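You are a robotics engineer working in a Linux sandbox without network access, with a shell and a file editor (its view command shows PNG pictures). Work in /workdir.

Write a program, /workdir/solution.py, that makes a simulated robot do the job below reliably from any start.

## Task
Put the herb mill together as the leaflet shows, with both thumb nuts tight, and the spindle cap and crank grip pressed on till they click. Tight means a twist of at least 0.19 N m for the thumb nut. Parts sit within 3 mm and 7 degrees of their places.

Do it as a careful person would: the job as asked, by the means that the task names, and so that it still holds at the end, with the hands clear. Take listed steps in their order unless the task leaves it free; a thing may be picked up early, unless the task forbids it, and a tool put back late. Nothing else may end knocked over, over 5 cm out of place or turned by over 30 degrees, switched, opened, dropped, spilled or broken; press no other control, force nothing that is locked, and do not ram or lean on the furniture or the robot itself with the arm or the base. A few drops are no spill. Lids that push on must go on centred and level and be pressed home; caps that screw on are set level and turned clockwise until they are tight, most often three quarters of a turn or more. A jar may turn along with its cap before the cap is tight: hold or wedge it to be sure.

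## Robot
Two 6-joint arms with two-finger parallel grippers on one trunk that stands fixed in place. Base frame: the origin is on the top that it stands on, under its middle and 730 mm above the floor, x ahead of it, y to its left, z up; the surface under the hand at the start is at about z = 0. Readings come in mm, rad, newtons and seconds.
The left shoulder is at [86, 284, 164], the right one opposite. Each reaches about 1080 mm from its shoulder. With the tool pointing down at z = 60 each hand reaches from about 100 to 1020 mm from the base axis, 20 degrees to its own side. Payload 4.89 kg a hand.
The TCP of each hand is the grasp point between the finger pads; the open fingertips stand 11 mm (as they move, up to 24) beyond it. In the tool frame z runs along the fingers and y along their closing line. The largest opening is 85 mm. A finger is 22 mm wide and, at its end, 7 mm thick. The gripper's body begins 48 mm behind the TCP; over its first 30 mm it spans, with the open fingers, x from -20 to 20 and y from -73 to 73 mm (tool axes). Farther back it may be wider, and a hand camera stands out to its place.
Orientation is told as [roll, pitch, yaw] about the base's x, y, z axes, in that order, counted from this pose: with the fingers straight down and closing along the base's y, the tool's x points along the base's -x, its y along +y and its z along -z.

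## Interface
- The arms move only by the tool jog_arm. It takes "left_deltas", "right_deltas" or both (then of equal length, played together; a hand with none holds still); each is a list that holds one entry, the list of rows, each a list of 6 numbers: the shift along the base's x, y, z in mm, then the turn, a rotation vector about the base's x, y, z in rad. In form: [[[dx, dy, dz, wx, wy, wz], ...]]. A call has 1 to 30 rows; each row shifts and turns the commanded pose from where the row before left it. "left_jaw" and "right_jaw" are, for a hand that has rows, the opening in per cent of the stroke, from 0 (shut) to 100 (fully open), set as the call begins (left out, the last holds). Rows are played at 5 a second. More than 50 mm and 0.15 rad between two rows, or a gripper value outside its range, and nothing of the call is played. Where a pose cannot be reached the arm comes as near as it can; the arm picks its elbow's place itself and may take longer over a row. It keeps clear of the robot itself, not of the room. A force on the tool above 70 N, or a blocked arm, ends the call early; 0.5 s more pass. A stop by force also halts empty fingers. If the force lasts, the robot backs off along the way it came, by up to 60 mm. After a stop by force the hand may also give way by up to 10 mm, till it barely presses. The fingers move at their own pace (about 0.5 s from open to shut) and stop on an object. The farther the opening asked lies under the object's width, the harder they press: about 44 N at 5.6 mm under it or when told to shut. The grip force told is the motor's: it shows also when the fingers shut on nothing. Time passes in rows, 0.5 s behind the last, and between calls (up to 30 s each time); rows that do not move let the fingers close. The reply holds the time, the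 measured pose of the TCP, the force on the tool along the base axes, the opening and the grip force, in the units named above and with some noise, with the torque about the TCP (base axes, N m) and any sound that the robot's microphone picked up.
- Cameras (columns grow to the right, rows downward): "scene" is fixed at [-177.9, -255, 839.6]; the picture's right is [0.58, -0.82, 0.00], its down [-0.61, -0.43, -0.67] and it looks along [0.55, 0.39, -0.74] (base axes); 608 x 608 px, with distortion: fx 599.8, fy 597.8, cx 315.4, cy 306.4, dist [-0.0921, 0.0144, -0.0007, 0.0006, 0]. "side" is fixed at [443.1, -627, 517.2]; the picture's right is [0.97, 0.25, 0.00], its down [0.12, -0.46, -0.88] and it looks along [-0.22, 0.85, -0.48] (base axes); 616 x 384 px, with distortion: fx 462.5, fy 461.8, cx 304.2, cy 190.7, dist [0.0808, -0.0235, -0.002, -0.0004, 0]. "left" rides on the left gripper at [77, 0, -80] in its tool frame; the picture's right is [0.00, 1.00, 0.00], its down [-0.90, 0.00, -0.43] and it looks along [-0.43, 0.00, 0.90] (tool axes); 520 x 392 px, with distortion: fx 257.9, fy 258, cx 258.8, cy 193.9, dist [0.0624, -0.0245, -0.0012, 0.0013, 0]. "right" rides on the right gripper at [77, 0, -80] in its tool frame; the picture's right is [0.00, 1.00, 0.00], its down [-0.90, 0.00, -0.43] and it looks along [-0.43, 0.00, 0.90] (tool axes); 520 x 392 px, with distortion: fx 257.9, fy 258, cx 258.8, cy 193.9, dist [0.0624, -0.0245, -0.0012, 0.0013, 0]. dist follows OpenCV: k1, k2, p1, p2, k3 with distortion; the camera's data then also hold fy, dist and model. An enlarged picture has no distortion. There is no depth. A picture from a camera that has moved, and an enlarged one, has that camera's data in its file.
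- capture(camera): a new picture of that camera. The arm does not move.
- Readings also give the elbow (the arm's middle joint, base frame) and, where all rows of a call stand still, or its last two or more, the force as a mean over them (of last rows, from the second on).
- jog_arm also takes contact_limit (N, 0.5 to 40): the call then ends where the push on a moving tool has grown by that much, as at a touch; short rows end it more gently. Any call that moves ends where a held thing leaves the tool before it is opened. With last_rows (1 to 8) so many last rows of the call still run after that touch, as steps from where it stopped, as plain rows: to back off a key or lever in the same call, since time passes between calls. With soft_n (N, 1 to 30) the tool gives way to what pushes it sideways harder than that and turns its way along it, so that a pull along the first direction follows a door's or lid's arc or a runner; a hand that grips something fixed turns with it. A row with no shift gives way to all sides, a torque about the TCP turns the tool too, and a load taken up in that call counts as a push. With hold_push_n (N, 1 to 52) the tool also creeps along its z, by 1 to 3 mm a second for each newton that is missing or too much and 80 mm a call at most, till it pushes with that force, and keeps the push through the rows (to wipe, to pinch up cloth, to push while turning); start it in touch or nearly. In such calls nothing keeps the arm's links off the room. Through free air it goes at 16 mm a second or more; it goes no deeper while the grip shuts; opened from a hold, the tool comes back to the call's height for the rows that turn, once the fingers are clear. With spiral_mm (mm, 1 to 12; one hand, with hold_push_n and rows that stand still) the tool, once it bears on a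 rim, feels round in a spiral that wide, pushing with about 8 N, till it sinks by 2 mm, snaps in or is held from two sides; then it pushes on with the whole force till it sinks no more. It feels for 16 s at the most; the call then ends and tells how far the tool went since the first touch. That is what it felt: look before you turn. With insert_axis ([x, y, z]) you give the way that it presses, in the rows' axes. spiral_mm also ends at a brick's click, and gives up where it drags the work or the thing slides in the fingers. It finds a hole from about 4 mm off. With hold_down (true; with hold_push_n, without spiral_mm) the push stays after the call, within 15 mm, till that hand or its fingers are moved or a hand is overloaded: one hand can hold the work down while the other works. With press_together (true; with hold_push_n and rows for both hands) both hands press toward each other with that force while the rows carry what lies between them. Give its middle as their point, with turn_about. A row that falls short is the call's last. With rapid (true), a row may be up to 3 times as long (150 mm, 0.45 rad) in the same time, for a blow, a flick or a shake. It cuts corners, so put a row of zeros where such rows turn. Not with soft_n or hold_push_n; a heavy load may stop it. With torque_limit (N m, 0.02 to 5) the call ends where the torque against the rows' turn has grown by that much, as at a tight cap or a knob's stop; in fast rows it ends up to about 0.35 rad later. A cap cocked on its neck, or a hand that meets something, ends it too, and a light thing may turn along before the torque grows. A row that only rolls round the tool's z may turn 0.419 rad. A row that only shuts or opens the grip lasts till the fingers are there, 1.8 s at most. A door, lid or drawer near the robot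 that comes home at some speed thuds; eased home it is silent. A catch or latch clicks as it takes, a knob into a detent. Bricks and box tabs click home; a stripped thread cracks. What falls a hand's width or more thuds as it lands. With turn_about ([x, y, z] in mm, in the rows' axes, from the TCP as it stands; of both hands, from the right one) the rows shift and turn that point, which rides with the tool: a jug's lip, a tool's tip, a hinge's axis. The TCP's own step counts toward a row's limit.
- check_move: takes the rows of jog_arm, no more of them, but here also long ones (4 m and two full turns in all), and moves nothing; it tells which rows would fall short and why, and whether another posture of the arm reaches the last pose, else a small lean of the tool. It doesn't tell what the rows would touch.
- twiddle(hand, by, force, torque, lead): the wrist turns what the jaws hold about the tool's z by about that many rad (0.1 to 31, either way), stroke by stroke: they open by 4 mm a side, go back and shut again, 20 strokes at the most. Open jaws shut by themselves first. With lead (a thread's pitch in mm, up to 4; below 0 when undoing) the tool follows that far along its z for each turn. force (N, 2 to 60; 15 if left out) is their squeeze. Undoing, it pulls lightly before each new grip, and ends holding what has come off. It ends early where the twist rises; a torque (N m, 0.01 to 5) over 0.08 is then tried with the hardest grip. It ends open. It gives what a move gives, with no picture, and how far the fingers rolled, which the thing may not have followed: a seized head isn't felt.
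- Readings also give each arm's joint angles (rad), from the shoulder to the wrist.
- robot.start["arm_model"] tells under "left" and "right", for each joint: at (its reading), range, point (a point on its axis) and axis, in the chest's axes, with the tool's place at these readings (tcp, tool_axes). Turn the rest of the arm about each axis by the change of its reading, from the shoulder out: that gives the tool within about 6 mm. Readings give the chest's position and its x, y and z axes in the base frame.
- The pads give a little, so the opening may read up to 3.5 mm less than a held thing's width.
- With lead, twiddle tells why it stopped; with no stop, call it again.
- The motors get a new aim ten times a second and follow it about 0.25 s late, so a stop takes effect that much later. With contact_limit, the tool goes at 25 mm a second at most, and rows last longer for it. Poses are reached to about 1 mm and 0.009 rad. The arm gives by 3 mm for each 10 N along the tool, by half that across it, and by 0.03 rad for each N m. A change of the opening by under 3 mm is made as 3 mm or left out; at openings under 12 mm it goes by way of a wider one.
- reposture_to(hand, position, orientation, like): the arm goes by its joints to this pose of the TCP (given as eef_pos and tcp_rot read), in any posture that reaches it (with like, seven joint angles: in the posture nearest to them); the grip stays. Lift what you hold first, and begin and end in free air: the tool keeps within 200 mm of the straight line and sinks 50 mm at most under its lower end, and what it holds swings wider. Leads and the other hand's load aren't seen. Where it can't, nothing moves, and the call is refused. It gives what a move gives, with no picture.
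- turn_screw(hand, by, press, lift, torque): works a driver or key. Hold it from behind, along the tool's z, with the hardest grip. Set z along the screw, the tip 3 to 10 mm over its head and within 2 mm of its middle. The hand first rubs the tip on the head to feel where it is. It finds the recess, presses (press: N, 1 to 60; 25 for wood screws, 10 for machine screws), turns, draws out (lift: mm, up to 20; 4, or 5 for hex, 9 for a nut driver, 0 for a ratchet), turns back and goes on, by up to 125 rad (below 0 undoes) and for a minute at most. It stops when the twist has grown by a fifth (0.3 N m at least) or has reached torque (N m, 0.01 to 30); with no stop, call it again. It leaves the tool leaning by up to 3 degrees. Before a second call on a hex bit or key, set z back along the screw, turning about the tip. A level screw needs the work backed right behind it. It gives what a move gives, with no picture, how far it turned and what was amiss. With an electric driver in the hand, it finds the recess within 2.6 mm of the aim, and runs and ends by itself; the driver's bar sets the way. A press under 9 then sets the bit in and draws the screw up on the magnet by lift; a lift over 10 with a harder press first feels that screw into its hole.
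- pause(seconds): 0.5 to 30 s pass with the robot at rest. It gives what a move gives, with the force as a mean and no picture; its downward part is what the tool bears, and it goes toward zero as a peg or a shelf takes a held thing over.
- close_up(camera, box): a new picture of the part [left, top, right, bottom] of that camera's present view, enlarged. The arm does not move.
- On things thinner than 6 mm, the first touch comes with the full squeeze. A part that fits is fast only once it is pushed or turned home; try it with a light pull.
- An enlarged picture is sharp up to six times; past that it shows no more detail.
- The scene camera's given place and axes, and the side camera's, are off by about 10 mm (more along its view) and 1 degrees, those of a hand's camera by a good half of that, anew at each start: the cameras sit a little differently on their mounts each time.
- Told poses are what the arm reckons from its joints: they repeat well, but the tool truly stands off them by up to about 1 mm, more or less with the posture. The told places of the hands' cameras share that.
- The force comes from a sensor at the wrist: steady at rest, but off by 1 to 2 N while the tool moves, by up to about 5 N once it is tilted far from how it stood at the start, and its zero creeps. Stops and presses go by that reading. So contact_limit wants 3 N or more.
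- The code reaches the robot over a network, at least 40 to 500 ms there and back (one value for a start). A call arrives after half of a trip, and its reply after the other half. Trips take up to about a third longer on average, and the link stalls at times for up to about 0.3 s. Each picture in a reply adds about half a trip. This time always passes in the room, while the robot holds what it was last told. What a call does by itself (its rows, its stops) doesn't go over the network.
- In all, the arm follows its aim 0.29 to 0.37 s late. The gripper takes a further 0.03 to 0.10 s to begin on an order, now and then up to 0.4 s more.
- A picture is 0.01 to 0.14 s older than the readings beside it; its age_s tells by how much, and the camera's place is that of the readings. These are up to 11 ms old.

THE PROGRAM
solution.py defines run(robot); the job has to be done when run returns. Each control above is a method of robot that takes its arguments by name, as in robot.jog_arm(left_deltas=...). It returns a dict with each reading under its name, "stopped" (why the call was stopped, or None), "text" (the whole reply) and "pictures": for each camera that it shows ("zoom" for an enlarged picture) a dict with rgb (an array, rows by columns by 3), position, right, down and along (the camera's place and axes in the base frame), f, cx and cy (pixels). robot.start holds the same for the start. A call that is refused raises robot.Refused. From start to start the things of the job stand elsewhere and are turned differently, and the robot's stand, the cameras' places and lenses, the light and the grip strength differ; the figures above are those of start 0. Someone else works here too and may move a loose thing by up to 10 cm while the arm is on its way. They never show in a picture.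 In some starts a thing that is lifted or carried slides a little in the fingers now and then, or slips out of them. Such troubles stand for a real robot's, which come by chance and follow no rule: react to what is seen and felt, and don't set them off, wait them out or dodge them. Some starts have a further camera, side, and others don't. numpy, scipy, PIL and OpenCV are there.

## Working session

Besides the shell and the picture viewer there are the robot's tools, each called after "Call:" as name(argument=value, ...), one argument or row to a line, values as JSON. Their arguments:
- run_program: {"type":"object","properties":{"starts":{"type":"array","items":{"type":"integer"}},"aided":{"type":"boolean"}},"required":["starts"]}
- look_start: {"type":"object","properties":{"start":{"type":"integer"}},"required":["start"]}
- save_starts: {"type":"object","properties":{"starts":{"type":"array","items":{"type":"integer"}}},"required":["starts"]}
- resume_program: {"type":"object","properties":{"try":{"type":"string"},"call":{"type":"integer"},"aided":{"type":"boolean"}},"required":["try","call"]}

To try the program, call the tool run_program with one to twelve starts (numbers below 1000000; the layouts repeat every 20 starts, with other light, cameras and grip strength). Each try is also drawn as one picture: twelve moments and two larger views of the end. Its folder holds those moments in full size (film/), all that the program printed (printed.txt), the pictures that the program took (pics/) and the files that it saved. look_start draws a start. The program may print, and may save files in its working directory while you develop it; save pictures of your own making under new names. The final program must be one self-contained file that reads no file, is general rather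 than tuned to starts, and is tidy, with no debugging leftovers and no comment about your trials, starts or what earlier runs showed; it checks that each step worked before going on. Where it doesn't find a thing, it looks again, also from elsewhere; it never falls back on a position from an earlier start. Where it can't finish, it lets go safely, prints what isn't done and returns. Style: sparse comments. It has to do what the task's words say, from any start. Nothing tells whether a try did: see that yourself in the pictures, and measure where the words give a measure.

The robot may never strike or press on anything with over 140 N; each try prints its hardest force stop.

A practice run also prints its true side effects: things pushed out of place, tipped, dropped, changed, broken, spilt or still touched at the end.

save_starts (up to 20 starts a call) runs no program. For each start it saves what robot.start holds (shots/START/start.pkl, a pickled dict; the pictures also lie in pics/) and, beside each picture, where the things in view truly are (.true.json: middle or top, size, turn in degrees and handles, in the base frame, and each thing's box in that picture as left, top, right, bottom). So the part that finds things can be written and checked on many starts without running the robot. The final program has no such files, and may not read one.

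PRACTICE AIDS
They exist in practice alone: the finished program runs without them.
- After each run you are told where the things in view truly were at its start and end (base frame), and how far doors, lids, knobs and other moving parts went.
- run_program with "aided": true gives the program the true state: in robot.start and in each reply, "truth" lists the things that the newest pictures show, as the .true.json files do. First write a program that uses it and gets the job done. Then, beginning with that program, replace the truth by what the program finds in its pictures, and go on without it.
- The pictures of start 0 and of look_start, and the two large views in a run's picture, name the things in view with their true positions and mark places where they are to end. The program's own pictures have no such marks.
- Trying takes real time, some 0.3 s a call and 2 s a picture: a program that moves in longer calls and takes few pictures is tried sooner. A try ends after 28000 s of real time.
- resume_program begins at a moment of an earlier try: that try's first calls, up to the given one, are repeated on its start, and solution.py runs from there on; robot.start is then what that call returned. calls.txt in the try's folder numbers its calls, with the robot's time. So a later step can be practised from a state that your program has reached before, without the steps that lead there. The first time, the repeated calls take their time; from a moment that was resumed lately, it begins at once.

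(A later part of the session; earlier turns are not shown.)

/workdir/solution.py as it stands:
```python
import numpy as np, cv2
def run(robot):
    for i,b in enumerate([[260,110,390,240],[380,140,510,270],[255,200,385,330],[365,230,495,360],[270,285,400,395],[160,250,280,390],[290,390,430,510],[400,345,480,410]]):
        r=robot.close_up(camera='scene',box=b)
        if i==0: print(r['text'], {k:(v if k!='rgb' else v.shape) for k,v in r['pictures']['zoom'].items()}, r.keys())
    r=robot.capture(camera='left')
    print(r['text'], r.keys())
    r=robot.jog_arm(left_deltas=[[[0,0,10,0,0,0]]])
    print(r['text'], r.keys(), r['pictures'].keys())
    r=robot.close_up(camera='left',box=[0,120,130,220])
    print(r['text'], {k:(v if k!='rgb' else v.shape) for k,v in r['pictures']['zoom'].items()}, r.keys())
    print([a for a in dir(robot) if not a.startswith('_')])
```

Call:
run_program(
  starts=[0],
  aided=true,
)

```text
start 0: the program ran to its end; ended at 2 s after 11 calls; force stops 0; side effects: none; picture: runs/002_start0/film.png
truly, at the start (base frame, mm): mill housing middle [415.0, 122.0, 52.0], turned 97.0 degrees; catch drawer middle [384.0, 435.0, 19.0], turned -140.0 degrees; spindle middle [361.0, 318.0, 59.0], turned -70.0 degrees; burr spring middle [189.0, 124.0, 6.0], turned -82.0 degrees; cone burr middle [192.0, 310.0, 10.0], turned -35.0 degrees; ring burr middle [286.0, 198.0, 15.0], turned -81.0 degrees; hopper middle [459.0, -94.0, 21.0], turned -87.0 degrees; crank middle [254.0, -58.0, 10.0], turned -81.0 degrees; thumb nut middle [222.0, 39.0, 11.0], turned -29.0 degrees; thumb nut middle [327.0, -8.0, 11.0], turned 119.0 degrees; spindle cap middle [184.0, -60.0, 8.0], turned 179.0 degrees; crank grip middle [243.0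, -139.0, 16.0], turned 57.0 degrees; leaflet middle [613.0, 169.0, 133.0], turned -91.0 degrees; spindle stand middle [361.0, 318.0, 15.0], turned -70.0 degrees; cornflower tea packet middle [460.0, -222.0, 10.0], turned -90.0 degrees; marigold tea packet middle [360.0, -222.0, 10.0], turned -90.0 degrees
truly, at the end (base frame, mm): mill housing middle [415.0, 122.0, 52.0], turned 97.0 degrees; catch drawer middle [384.0, 435.0, 19.0], turned -140.0 degrees; spindle middle [361.0, 318.0, 59.0], turned -70.0 degrees; burr spring middle [189.0, 124.0, 6.0], turned -82.0 degrees; cone burr middle [192.0, 310.0, 10.0], turned -35.0 degrees; ring burr middle [286.0, 198.0, 15.0], turned -81.0 degrees; hopper middle [459.0, -94.0, 21.0], turned -87.0 degrees; crank middle [254.0, -58.0, 10.0], turned -81.0 degrees; thumb nut middle [222.0, 39.0, 11.0], turned -29.0 degrees; thumb nut middle [327.0, -8.0, 11.0], turned 119.0 degrees; spindle cap middle [184.0, -60.0, 8.0], turned 179.0 degrees; crank grip middle [243.0, -139.0, 16.0], turned 57.0 degrees; leaflet middle [613.0, 169.0, 133.0], turned -91.0 degrees; spindle stand middle [361.0, 318.0, 15.0], turned -70.0 degrees; cornflower tea packet middle [460.0, -222.0, 10.0], turned -90.0 degrees; marigold tea packet middle [360.0, -222.0, 10.0], turned -90.0 degrees
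4.59 times; it has an f, cx and cy of its own {'position': array([-177.9, -255. ,  839.6]), 'right': array([ 0.5756, -0.8177,  0.    ]), 'down': array([-0.6051, -0.426 , -0.6726]), 'along': array([ 0.55  ,  0.3871, -0.74  ]), 'f': 2752.6, 'cx': 259.5, 'cy': 913.9, 'age_s': 0.119, 'rgb': (608, 608, 3)} dict_keys(['stopped', 'text', '4.59 times; it has an f, cx and cy of its own', 'truth', 'pictures'])
taken dict_keys(['stopped', 'text', 'taken', 'truth', 'pictures'])
clock: 2.1
left_eef_pos: [526.7, 372.5, 287.2]
left_tcp_rot: [0.002, 0.0, 0.0]
left_ft_force: [0.4, 0.0, -1.1]
left_moment: [-0.01, 0.05, 0.0]
left_gripper_width: 85.2
left_grip_force: 0.0
left_joint angles: [-0.187, -0.089, 0.0, 1.81, 1.721, 1.573, -0.187]
left_elbow: [24.0, 405.9, 587.0]
right_eef_pos: [546.3, -130.0, 326.6]
right_tcp_rot: [0.0, 0.0, -0.002]
right_ft_force: [0.3, 0.3, 0.1]
right_moment: [-0.04, 0.04, 0.0]
right_gripper_width: 85.2
right_grip_force: 0.0
right_joint angles: [0.298, 0.138, 0.0, 1.475, 1.613, 1.571, 0.3]
right_elbow: [114.0, -396.0, 584.9]
left joints allow a turn about the tool's z of: [2.793, -3.142]
chest position: [0.1, 0.1, 163.9]
chest axes: [[1.0, 0.0, 0.0], [0.0, 1.0, 0.0], [0.0, 0.0, 1.0]] dict_keys(['stopped', 'text', 'clock', 'left_eef_pos', 'left_tcp_rot', 'left_ft_force', 'left_moment', 'left_gripper_width', 'left_grip_force', 'left_joint angles', 'left_elbow', 'right_eef_pos', 'right_tcp_rot', 'right_ft_force', 'right_moment', 'right_gripper_width', 'right_grip_force', 'right_joint angles', 'right_elbow', "left joints allow a turn about the tool's z of", 'chest position', 'chest axes', 'truth', 'pictures']) dict_keys([])
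3.98 times; it has an f, cx and cy of its own {'position': array([450.6, 371.6, 367.1]), 'right': array([0.001 , 1.    , 0.0035]), 'down': array([ 0.9026, -0.0023,  0.4305]), 'along': array([ 0.4305,  0.0027, -0.9026]), 'f': 1026.2, 'cx': 1010.4, 'cy': 288.6, 'age_s': 0.043, 'rgb': (392, 520, 3)} dict_keys(['stopped', 'text', '3.98 times; it has an f, cx and cy of its own', 'truth', 'pictures'])
['Refused', 'start']
```

```bash
cd /workdir; ls -R runs/002_start0 | head -80; cat runs/002_start0/calls.txt; cat > dev/mont.py <<'E'
import sys,cv2,numpy as np
out=sys.argv[1]; n=int(sys.argv[2]); fs=sys.argv[3:]
ims=[cv2.imread(f) for f in fs]
h=max(i.shape[0] for i in ims); w=max(i.shape[1] for i in ims)
ims2=[]
for i,f in zip(ims,fs):
    i=cv2.copyMakeBorder(i,0,h-i.shape[0],0,w-i.shape[1],0)
    cv2.putText(i,f.split('/')[-1][:-4],(3,14),0,0.5,(0,255,255),1)
    ims2.append(i)
ims=ims2
while len(ims)%n: ims.append(np.zeros_like(ims[0]))
cv2.imwrite(out,np.vstack([np.hstack(ims[k:k+n]) for k in range(0,len(ims),n)]))
E
python3 dev/mont.py v/m.png 2 $(ls runs/002_start0/pics/*zoom*.png | head -4);python3 dev/mont.py v/m2.png 2 $(ls runs/002_start0/pics/*zoom*.png | tail -n +5 | head -4)
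```

```text
runs/002_start0:
calls.txt
film
film.png
pics
printed.txt
solution.py

runs/002_start0/film:
00_0s.png
01_0s.png
02_0s.png
03_0s.png
04_0s.png
05_0s.png
06_2s.png
07_2s.png
08_2s.png
09_2s.png
10_2s.png
11_2s.png

runs/002_start0/pics:
000_left.json
000_left.png
000_right.json
000_right.png
000_scene.json
000_scene.png
000_side.json
000_side.png
001_zoom.json
001_zoom.png
002_zoom.json
002_zoom.png
003_zoom.json
003_zoom.png
004_zoom.json
004_zoom.png
005_zoom.json
005_zoom.png
006_zoom.json
006_zoom.png
007_zoom.json
007_zoom.png
008_zoom.json
008_zoom.png
009_left.json
009_left.png
011_zoom.json
011_zoom.png
1 0.1 s close_up
2 0.2 s close_up
3 0.3 s close_up
4 0.5 s close_up
5 0.6 s close_up
6 0.8 s close_up
7 0.9 s close_up
8 1.0 s close_up
9 1.1 s capture
10 2.1 s jog_arm
11 2.2 s close_up
```

View /workdir/v/m.png

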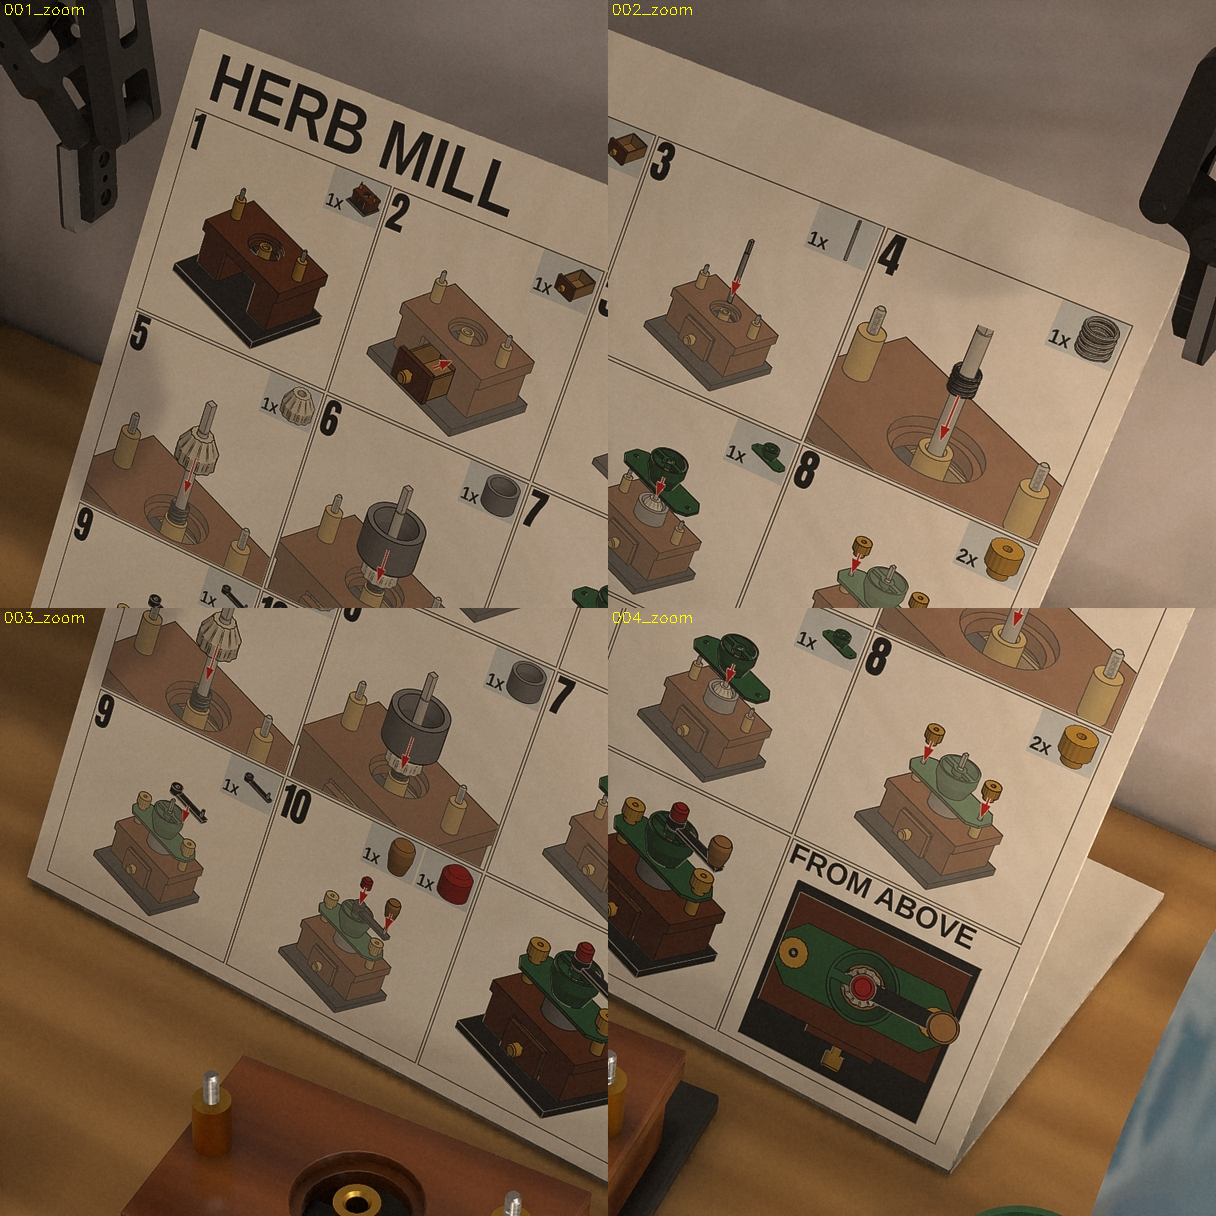

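View /workdir/v/m2.png

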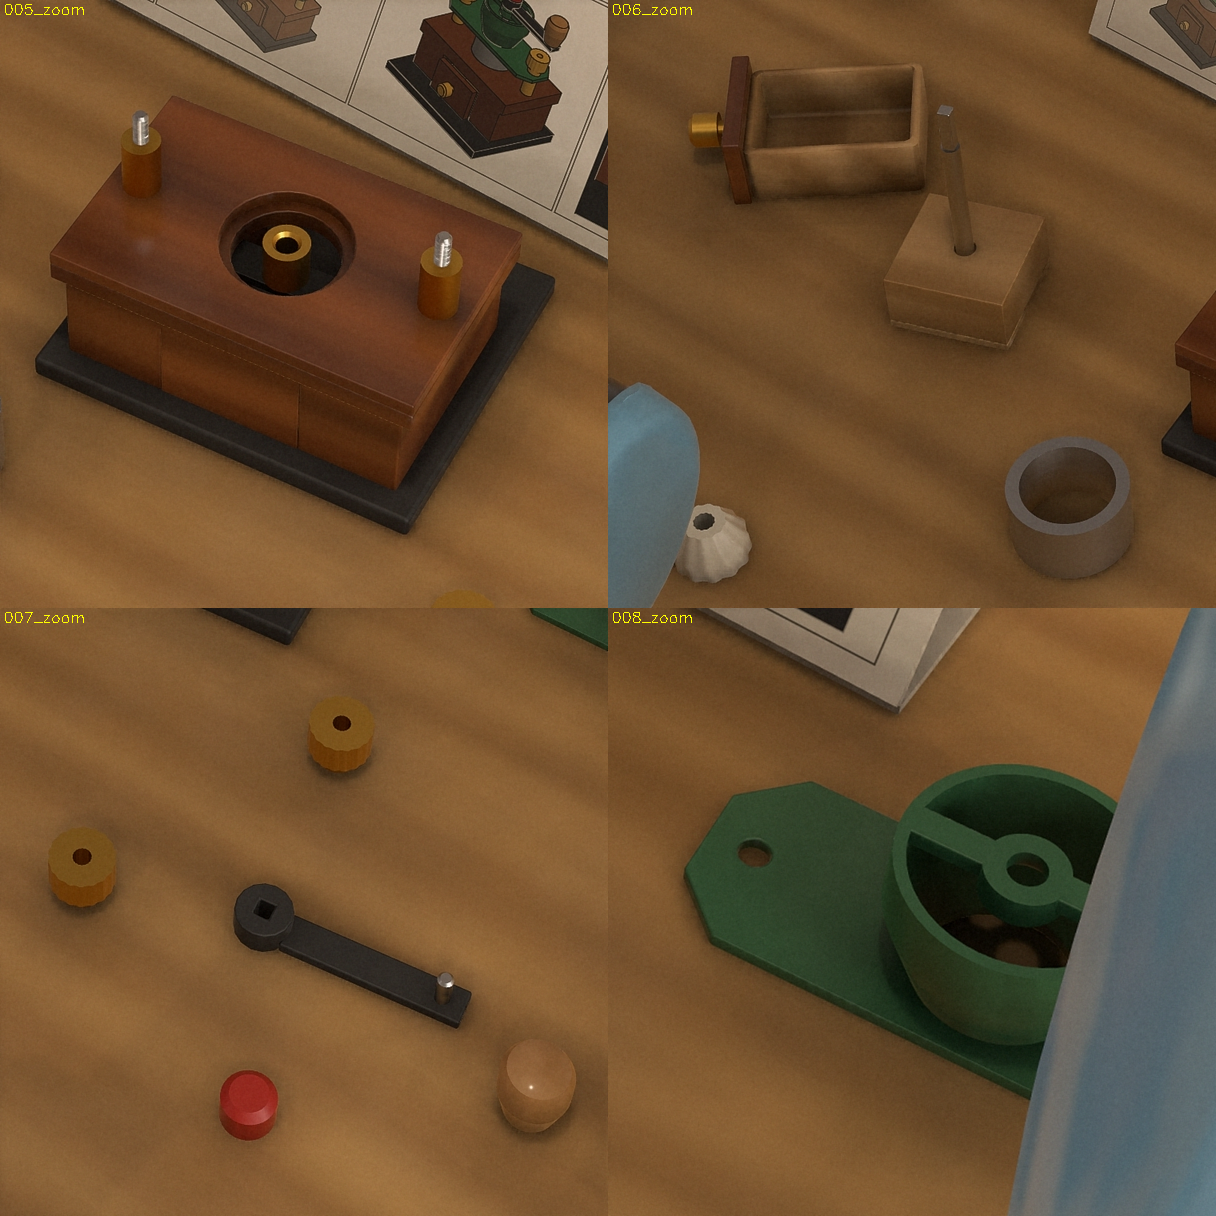

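View /workdir/v/sheet6.png

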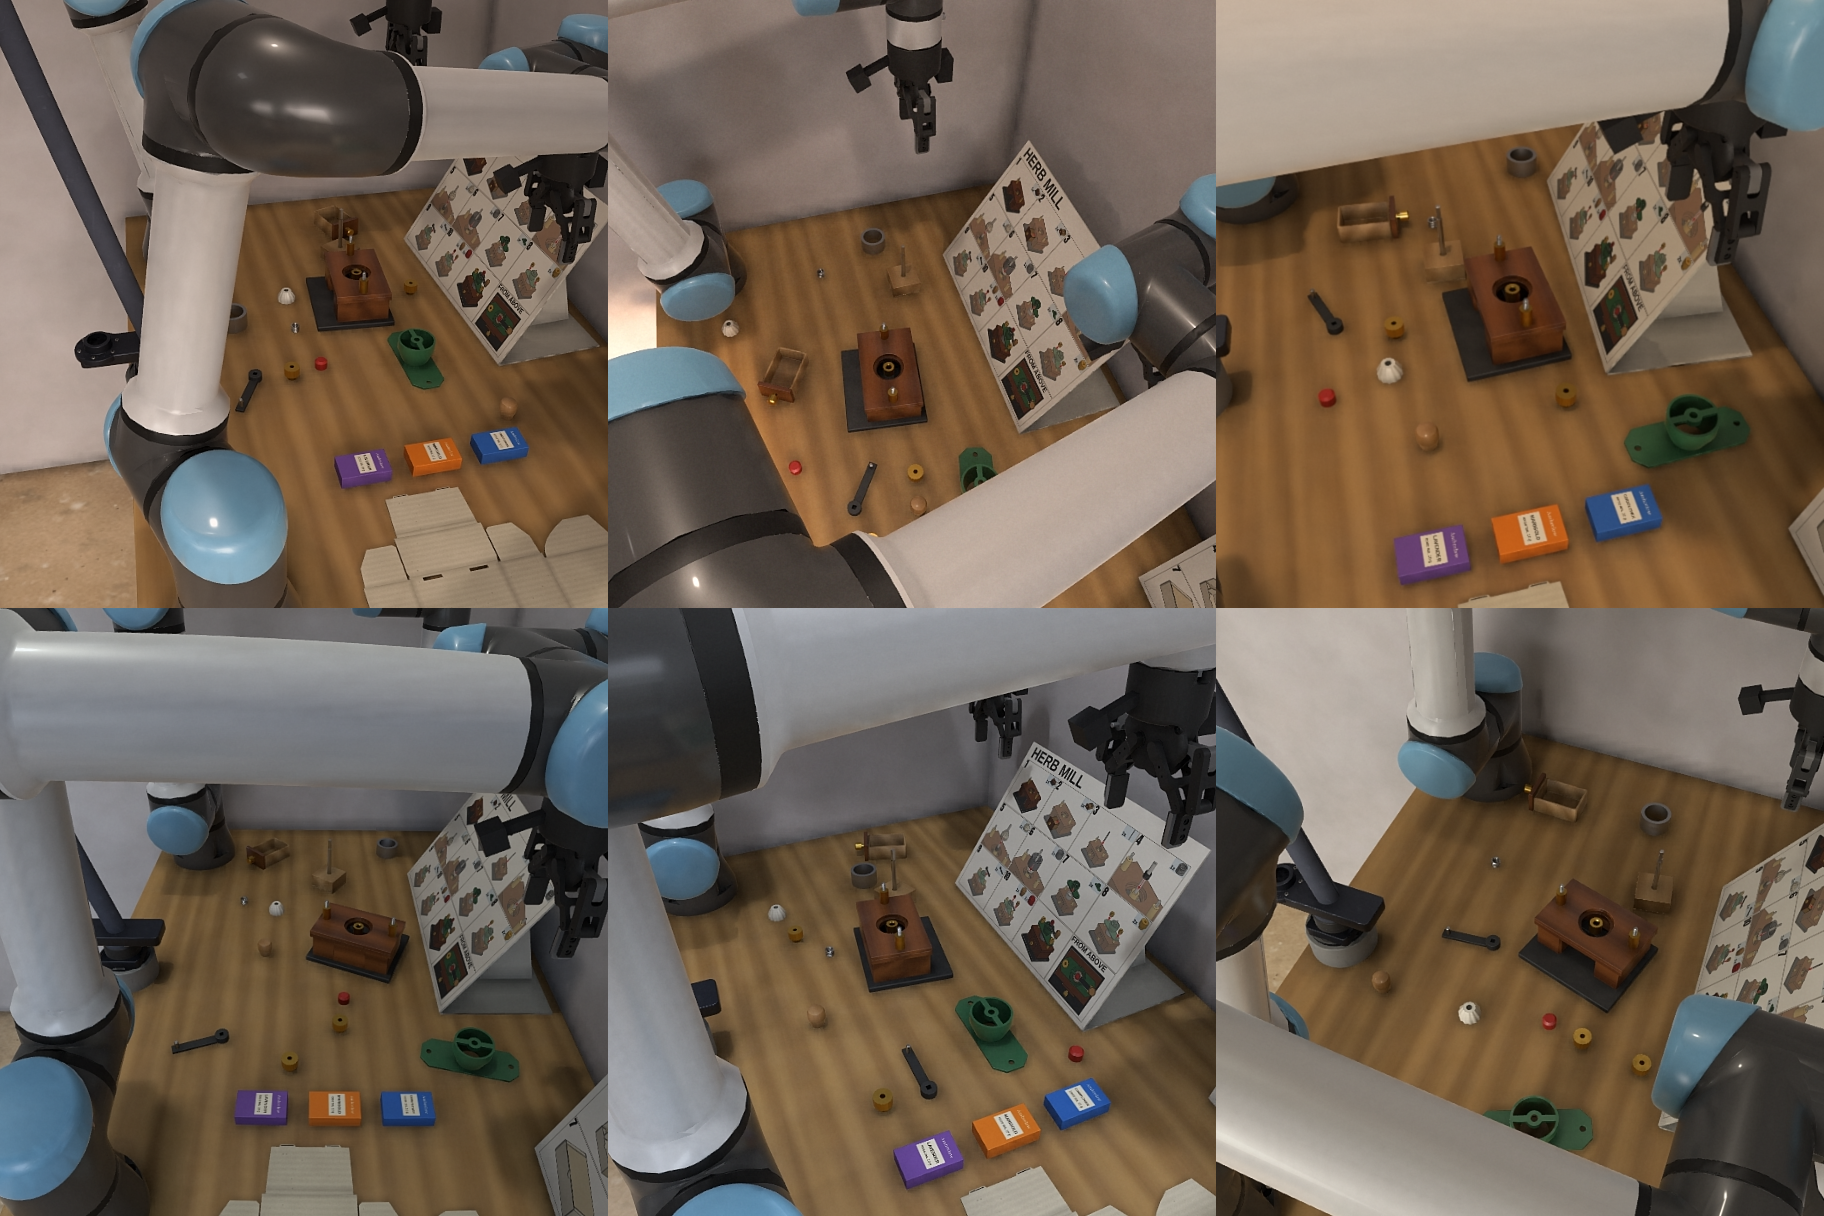

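View /workdir/v/sheet12.png

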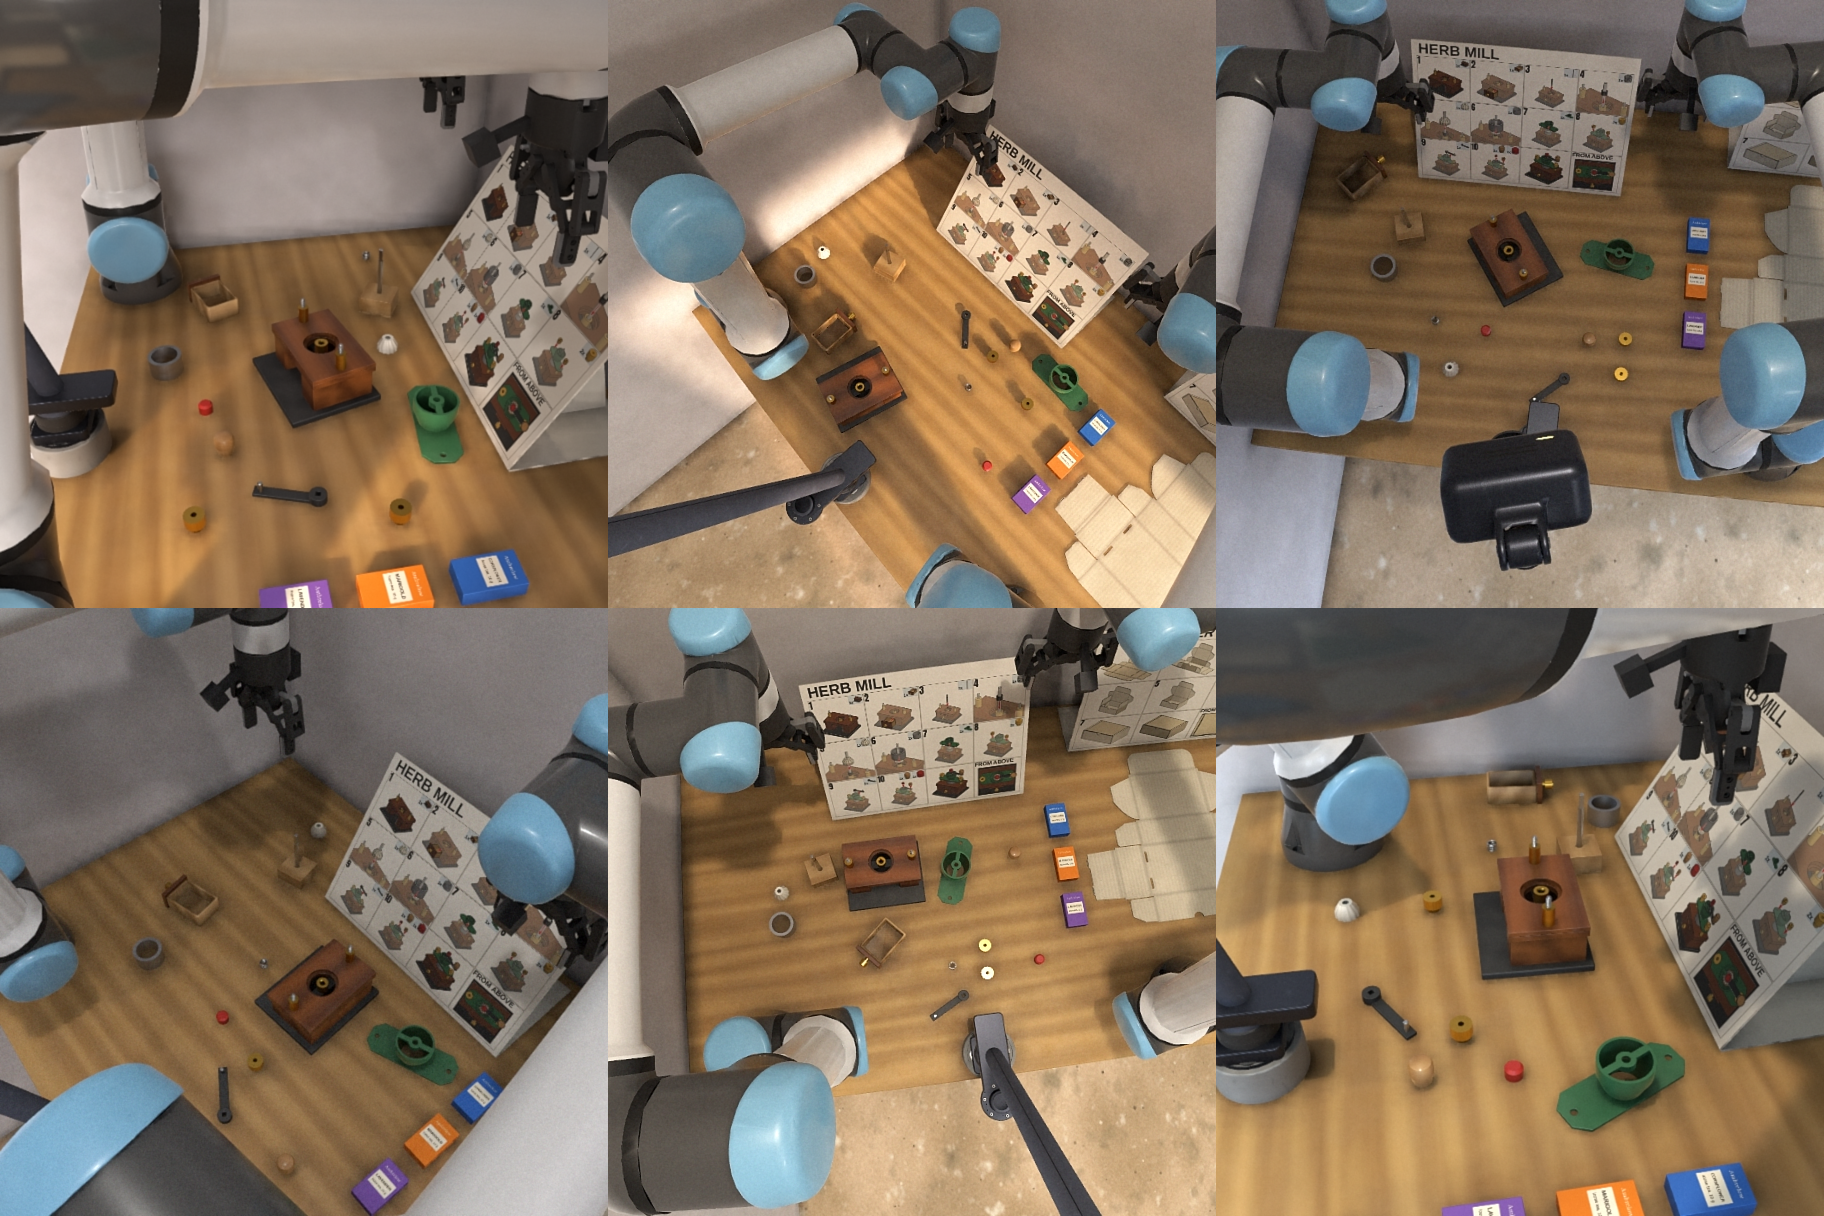

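```bash
cd /workdir; cat > dev/xlib.py <<'E'
import numpy as np, cv2, pickle, time
from scipy.spatial.transform import Rotation as Rot
R0=np.diag([-1.,1.,-1.])
def rpy2R(r): return Rot.from_euler('xyz',r).as_matrix()@R0
def Rz(a): return Rot.from_rotvec([0,0,a]).as_matrix()
def Ry(a): return Rot.from_rotvec([0,a,0]).as_matrix()
def Rx(a): return Rot.from_rotvec([a,0,0]).as_matrix()
def tool(yaw,pitch=0.): return Rz(np.radians(yaw))@Ry(np.radians(pitch))@R0
def proj(p,P):
    d=np.asarray(P,float)-p['position']
    x=d@p['right']/(d@p['along']); y=d@p['down']/(d@p['along'])
    return np.stack([x*p['f']+p['cx'],y*p['f']+p['cy']],-1)
class X:
    def __init__(s,robot):
        s.r=robot; s.last=robot.start; s.shots=[]; s.n=0
        if 'left_eef_pos' not in s.last: s.last=robot.pause(seconds=0.5)
    def pose(s,h): return np.array(s.last[h+'_eef_pos'],float), rpy2R(s.last[h+'_tcp_rot'])
    def rep(s,h,tag=''):
        l=s.last
        print(tag,'t',l['clock'],l[h+'_eef_pos'],l[h+'_tcp_rot'],'F',l[h+'_ft_force'],'M',l[h+'_moment'],'w',l[h+'_gripper_width'],l[h+'_grip_force'],l['stopped'] or '', s.extra())
    def extra(s):
        known=('clock','left_','right_','chest','left joints','right joints')
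        return ' | '.join(x for x in s.last['text'].split('\n') if not x.startswith(known))
    def jog(s,h,rows,jaw=None,**k):
        a={h+'_deltas':[[list(map(float,r)) for r in rows]]}
        if jaw is not None: a[h+'_jaw']=float(np.clip(jaw/85*100,0,100))
        s.last=s.r.jog_arm(**a,**k); return s.last
    def move(s,h,P,R=None,step=40,jaw=None,turn=None,tail=0,**k):
        p,Rc=s.pose(h)
        if R is None: R=Rc
        d=np.asarray(P,float)-p; w=Rot.from_matrix(R@Rc.T).as_rotvec()
        n=int(max(1,np.ceil(np.linalg.norm(d)/step),np.ceil(np.linalg.norm(w)/0.14)))
        rows=[np.r_[d,w]/n]*n+[np.zeros(6)]*tail
        for i in range(0,len(rows),30):
            s.jog(h,rows[i:i+30],jaw,**k)
            if s.last['stopped']: print('STOP',s.last['stopped']); break
        return s.last
    def snap(s,h,tag,box=None):
        r=s.r.capture(camera=h) if box is None else s.r.close_up(camera=h,box=[float(b) for b in box])
        p=dict(r['pictures'][h if box is None else 'zoom']); p['tag']=tag; p['cam']=h; p['zoom']=box is not None
        p['read']={k:v for k,v in s.last.items() if k not in('pictures','truth','text')}
        p['truth']=r.get('truth')
        s.shots.append(p); return p
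    def campose(s,h):
        p,R=s.pose(h)
        return dict(position=p+R@[77,0,-80],right=R@[0,1,0],down=R@[-.9025,0,-.4307],along=R@[-.4307,0,.9025],f=257.9,cx=258.8,cy=193.9)
    def zoom(s,h,tag,P,rad):
        c=s.campose(h) if h in('left','right') else s.r.start['pictures'][h]
        W,H=(520,392) if h in('left','right') else c['rgb'].shape[1::-1]
        u=proj(c,P); r=rad*c['f']/((np.array(P)-c['position'])@c['along'])
        hh=min(max(r,H/12),H/2); ww=hh*W/H
        x=np.clip(u[0],ww,W-ww); y=np.clip(u[1],hh,H-hh)
        return s.snap(h,tag,[x-ww,y-hh,x+ww,y+hh])
    def aim(s,h,P,dist,yaw,pitch):
        R=tool(yaw,pitch); cam=np.array(P,float)-dist*(R@[-.4307,0,.9025])
        return cam-R@[77,0,-80],R
    def save(s): pickle.dump(s.shots,open('shots.pkl','wb'))
def truth(robot):
    T={}
    for o in robot.start['truth']:
        n=o['name']
        if n in T: n+='2'
        T[n]=o
    return T
E
cat > dev/mk.sh <<'E'
#!/bin/bash
cat /workdir/dev/xlib.py "$@" > /workdir/solution.py; python3 -m py_compile /workdir/solution.py
E
chmod +x dev/mk.sh
cat > dev/e1.py <<'E'
def run(robot):
    print(type(robot.start['truth']), str(robot.start['truth'])[:600])
    x=X(robot); h='left'
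    t0=time.time()
    for i in range(3):
        x.jog(h,[[0]*6]); x.rep(h,'zero')
    x.move(h,[400,330,300],tool(0)); x.rep(h,'mv')
    for i in range(3):
        x.jog(h,[[0]*6]); x.rep(h,'zero')
    for i in range(4):
        x.jog(h,[[0.3,0,0,0,0,0]]); x.rep(h,'small')
    for i in range(3):
        x.jog(h,[[-0.3,0,0,0,0,0]]); x.rep(h,'small')
    x.move(h,[400,330,300],tool(60)); x.rep(h,'mv')
    x.jog(h,[[0]*6]); x.rep(h,'zero')
    print(time.time()-t0)
    x.zoom('scene','hand',[400,330,380],130)
    x.zoom('side','hand',[400,330,380],130)
    x.move(h,[400,330,300],tool(0),jaw=0); x.rep(h,'mv')
    x.zoom('scene','hand',[400,330,380],130)
    x.zoom('side','hand',[400,330,380],130)
    x.snap(h,'shut')
    x.move(h,[230,470,300],tool(0)); x.rep(h,'mv')
    x.move(h,[330,480,300],tool(0)); x.rep(h,'mv')
    x.move(h,[330,480,45],tool(0)); x.rep(h,'mv')
    x.jog(h,[[0,0,-2,0,0,0]]*20,contact_limit=4); x.rep(h,'touch'); print(x.last['text'])
    for i in range(2):
        x.jog(h,[[0]*6]*3); x.rep(h,'zero')
    for i in range(4):
        x.jog(h,[[0,0,-1,0,0,0]]+[[0]*6]*2); x.rep(h,'push')
    for i in range(2):
        x.jog(h,[[0]*6]*3); x.rep(h,'zero')
    x.jog(h,[[0,0,20,0,0,0]]); x.rep(h,'up')
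    x.jog(h,[[0,0,-1,0,0,0]]*25,contact_limit=3); x.rep(h,'touch')
    x.jog(h,[[0,0,20,0,0,0]],jaw=85); x.rep(h,'up')
    x.jog(h,[[0,0,0,0,0,0]]*3); x.rep(h,'up')
    x.jog(h,[[0,0,-2,0,0,0]]*25,contact_limit=3); x.rep(h,'touch')
    for w in (60,40,20):
        x.jog(h,[[0,0,20,0,0,0]]*1); x.jog(h,[[0,0,0,0,0,0]]*3,jaw=w); x.rep(h,'up')
        x.jog(h,[[0,0,-1,0,0,0]]*25,contact_limit=3); x.rep(h,'touch')
    x.jog(h,[[0,0,40,0,0,0]]*3); x.rep(h,'up')
    print(robot.check_move(left_deltas=[[[-300,-200,0,0,0,0]]]))
    x.save()
E
dev/mk.sh dev/e1.py
```

```text
(no output)
```

Call:
run_program(
  starts=[2],
  aided=true,
)

```text
start 2: the program ran to its end; ended at 79 s after 50 calls; force stops 0; side effects: none; picture: runs/003_start2/film.png
truly, at the start (base frame, mm): mill housing middle [274.0, 108.0, 52.0], turned 27.0 degrees; catch drawer middle [311.0, 356.0, 19.0], turned -116.0 degrees; spindle middle [428.0, 149.0, 59.0], turned -101.0 degrees; burr spring middle [479.0, 423.0, 6.0], turned -150.0 degrees; cone burr middle [294.0, -55.0, 10.0], turned 125.0 degrees; ring burr middle [386.0, 257.0, 15.0], turned 75.0 degrees; hopper middle [443.0, -77.0, 21.0], turned 92.0 degrees; crank middle [154.0, -112.0, 10.0], turned 85.0 degrees; thumb nut middle [312.0, 245.0, 11.0], turned 164.0 degrees; thumb nut middle [378.0, -96.0, 11.0], turned -107.0 degrees; spindle cap middle [103.0, -31.0, 8.0], turned -46.0 degrees; crank grip middle [458.0, 38.0, 16.0], turned -54.0 degrees; leaflet middle [628.0, 100.0, 133.0], turned -90.0 degrees; spindle stand middle [428.0, 149.0, 15.0], turned -101.0 degrees; cornflower tea packet middle [460.0, -272.0, 10.0], turned -90.0 degrees; marigold tea packet middle [360.0, -272.0, 10.0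], turned -90.0 degrees
truly, at the end (base frame, mm): mill housing middle [274.0, 108.0, 52.0], turned 27.0 degrees; catch drawer middle [311.0, 356.0, 19.0], turned -116.0 degrees; spindle middle [428.0, 149.0, 59.0], turned -101.0 degrees; burr spring middle [479.0, 423.0, 6.0], turned -150.0 degrees; cone burr middle [294.0, -55.0, 10.0], turned 125.0 degrees; ring burr middle [386.0, 257.0, 15.0], turned 75.0 degrees; hopper middle [443.0, -77.0, 21.0], turned 92.0 degrees; crank middle [154.0, -112.0, 10.0], turned 85.0 degrees; thumb nut middle [312.0, 245.0, 11.0], turned 164.0 degrees; thumb nut middle [378.0, -96.0, 11.0], turned -107.0 degrees; spindle cap middle [103.0, -31.0, 8.0], turned -46.0 degrees; crank grip middle [458.0, 38.0, 16.0], turned -54.0 degrees; leaflet middle [628.0, 100.0, 133.0], turned -90.0 degrees; cornflower tea packet middle [460.0, -272.0, 10.0], turned -90.0 degrees; spindle stand middle [428.0, 149.0, 15.0], turned -101.0 degrees; marigold tea packet middle [360.0, -272.0, 10.0], turned -90.0 degrees
uld meet the robot's body; short by 258.0 mm and 0.0 rad; another posture of the arm reaches the last pose)", 'left hand would fall short': "row 1 (row 1: the arm would meet the robot's body; short by 258.0 mm and 0.0 rad; another posture of the arm reaches the last pose)", 'truth': [{'name': 'mill housing', 'centre': [274.0, 108.0, 52.0], 'size': [160.0, 135.0, 104.0], 'yaw': 27.0, 'tilt': 0, 'foot_top_z': [0.0, 104.0]}, {'name': 'catch drawer', 'centre': [311.0, 356.0, 19.0], 'size': [60.0, 106.0, 38.0], 'yaw': -116.0, 'tilt': 0, 'foot_top_z': [0.0, 38.0]}, {'name': 'spindle', 'centre': [428.0, 149.0, 59.0], 'size': [8.0, 8.0, 109.0], 'yaw': -101.0, 'tilt': 0, 'foot_top_z': [4.0, 113.0]}, {'name': 'burr spring', 'centre': [479.0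, 423.0, 6.0], 'size': [15.0, 15.0, 12.0], 'yaw': -150.0, 'tilt': 0, 'foot_top_z': [0.0, 12.0]}, {'name': 'cone burr', 'centre': [294.0, -55.0, 10.0], 'size': [32.0, 32.0, 20.0], 'yaw': 125.0, 'tilt': 0, 'foot_top_z': [0.0, 20.0]}, {'name': 'ring burr', 'centre': [386.0, 257.0, 15.0], 'size': [50.0, 50.0, 30.0], 'yaw': 75.0, 'tilt': 0, 'foot_top_z': [0.0, 30.0]}, {'name': 'hopper', 'centre': [443.0, -77.0, 21.0], 'size': [148.0, 60.0, 42.0], 'yaw': 92.0, 'tilt': 0, 'foot_top_z': [0.0, 42.0]}, {'name': 'crank', 'centre': [154.0, -112.0, 10.0], 'size': [90.0, 22.0, 19.0], 'yaw': 85.0, 'tilt': 0, 'foot_top_z': [0.0, 19.0]}, {'name': 'thumb nut', 'centre': [312.0, 245.0, 11.0], 'size': [25.0, 25.0, 22.0], 'yaw': 164.0, 'tilt': 0, 'foot_top_z': [0.0, 22.0]}, {'name': 'thumb nut', 'centre': [378.0, -96.0, 11.0], 'size': [25.0, 25.0, 22.0], 'yaw': -107.0, 'tilt': 0, 'foot_top_z': [0.0, 22.0]}, {'name': 'spindle cap', 'centre': [103.0, -31.0, 8.0], 'size': [20.0, 20.0, 15.0], 'yaw': -46.0, 'tilt': 0, 'foot_top_z': [0.0, 15.0]}, {'name': 'crank grip', 'centre': [458.0, 38.0, 16.0], 'size': [26.0, 26.0, 31.0], 'yaw': -54.0, 'tilt': 0, 'foot_top_z': [0.0, 31.0]}, {'name': 'leaflet', 'centre': [628.0, 100.0, 133.0], 'size': [420.0, 193.0, 265.0], 'yaw': -90.0, 'tilt': 0, 'foot_top_z': [0.0, 265.0]}, {'name': 'cornflower tea packet', 'centre': [460.0, -272.0, 10.0], 'size': [42.0, 70.0, 20.0], 'yaw': -90.0, 'tilt': 0, 'foot_top_z': [0.0, 20.0]}, {'name': 'spindle stand', 'centre': [428.0, 149.0, 15.0], 'size': [55.0, 55.0, 30.0], 'yaw': -101.0, 'tilt': 0, 'foot_top_z': [0.0, 30.0]}, {'name': 'marigold tea packet', 'centre': [360.0, -272.0, 10.0], 'size': [42.0, 70.0, 20.0], 'yaw': -90.0, 'tilt': 0, 'foot_top_z': [0.0, 20.0]}], 'pictures': {}}
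```

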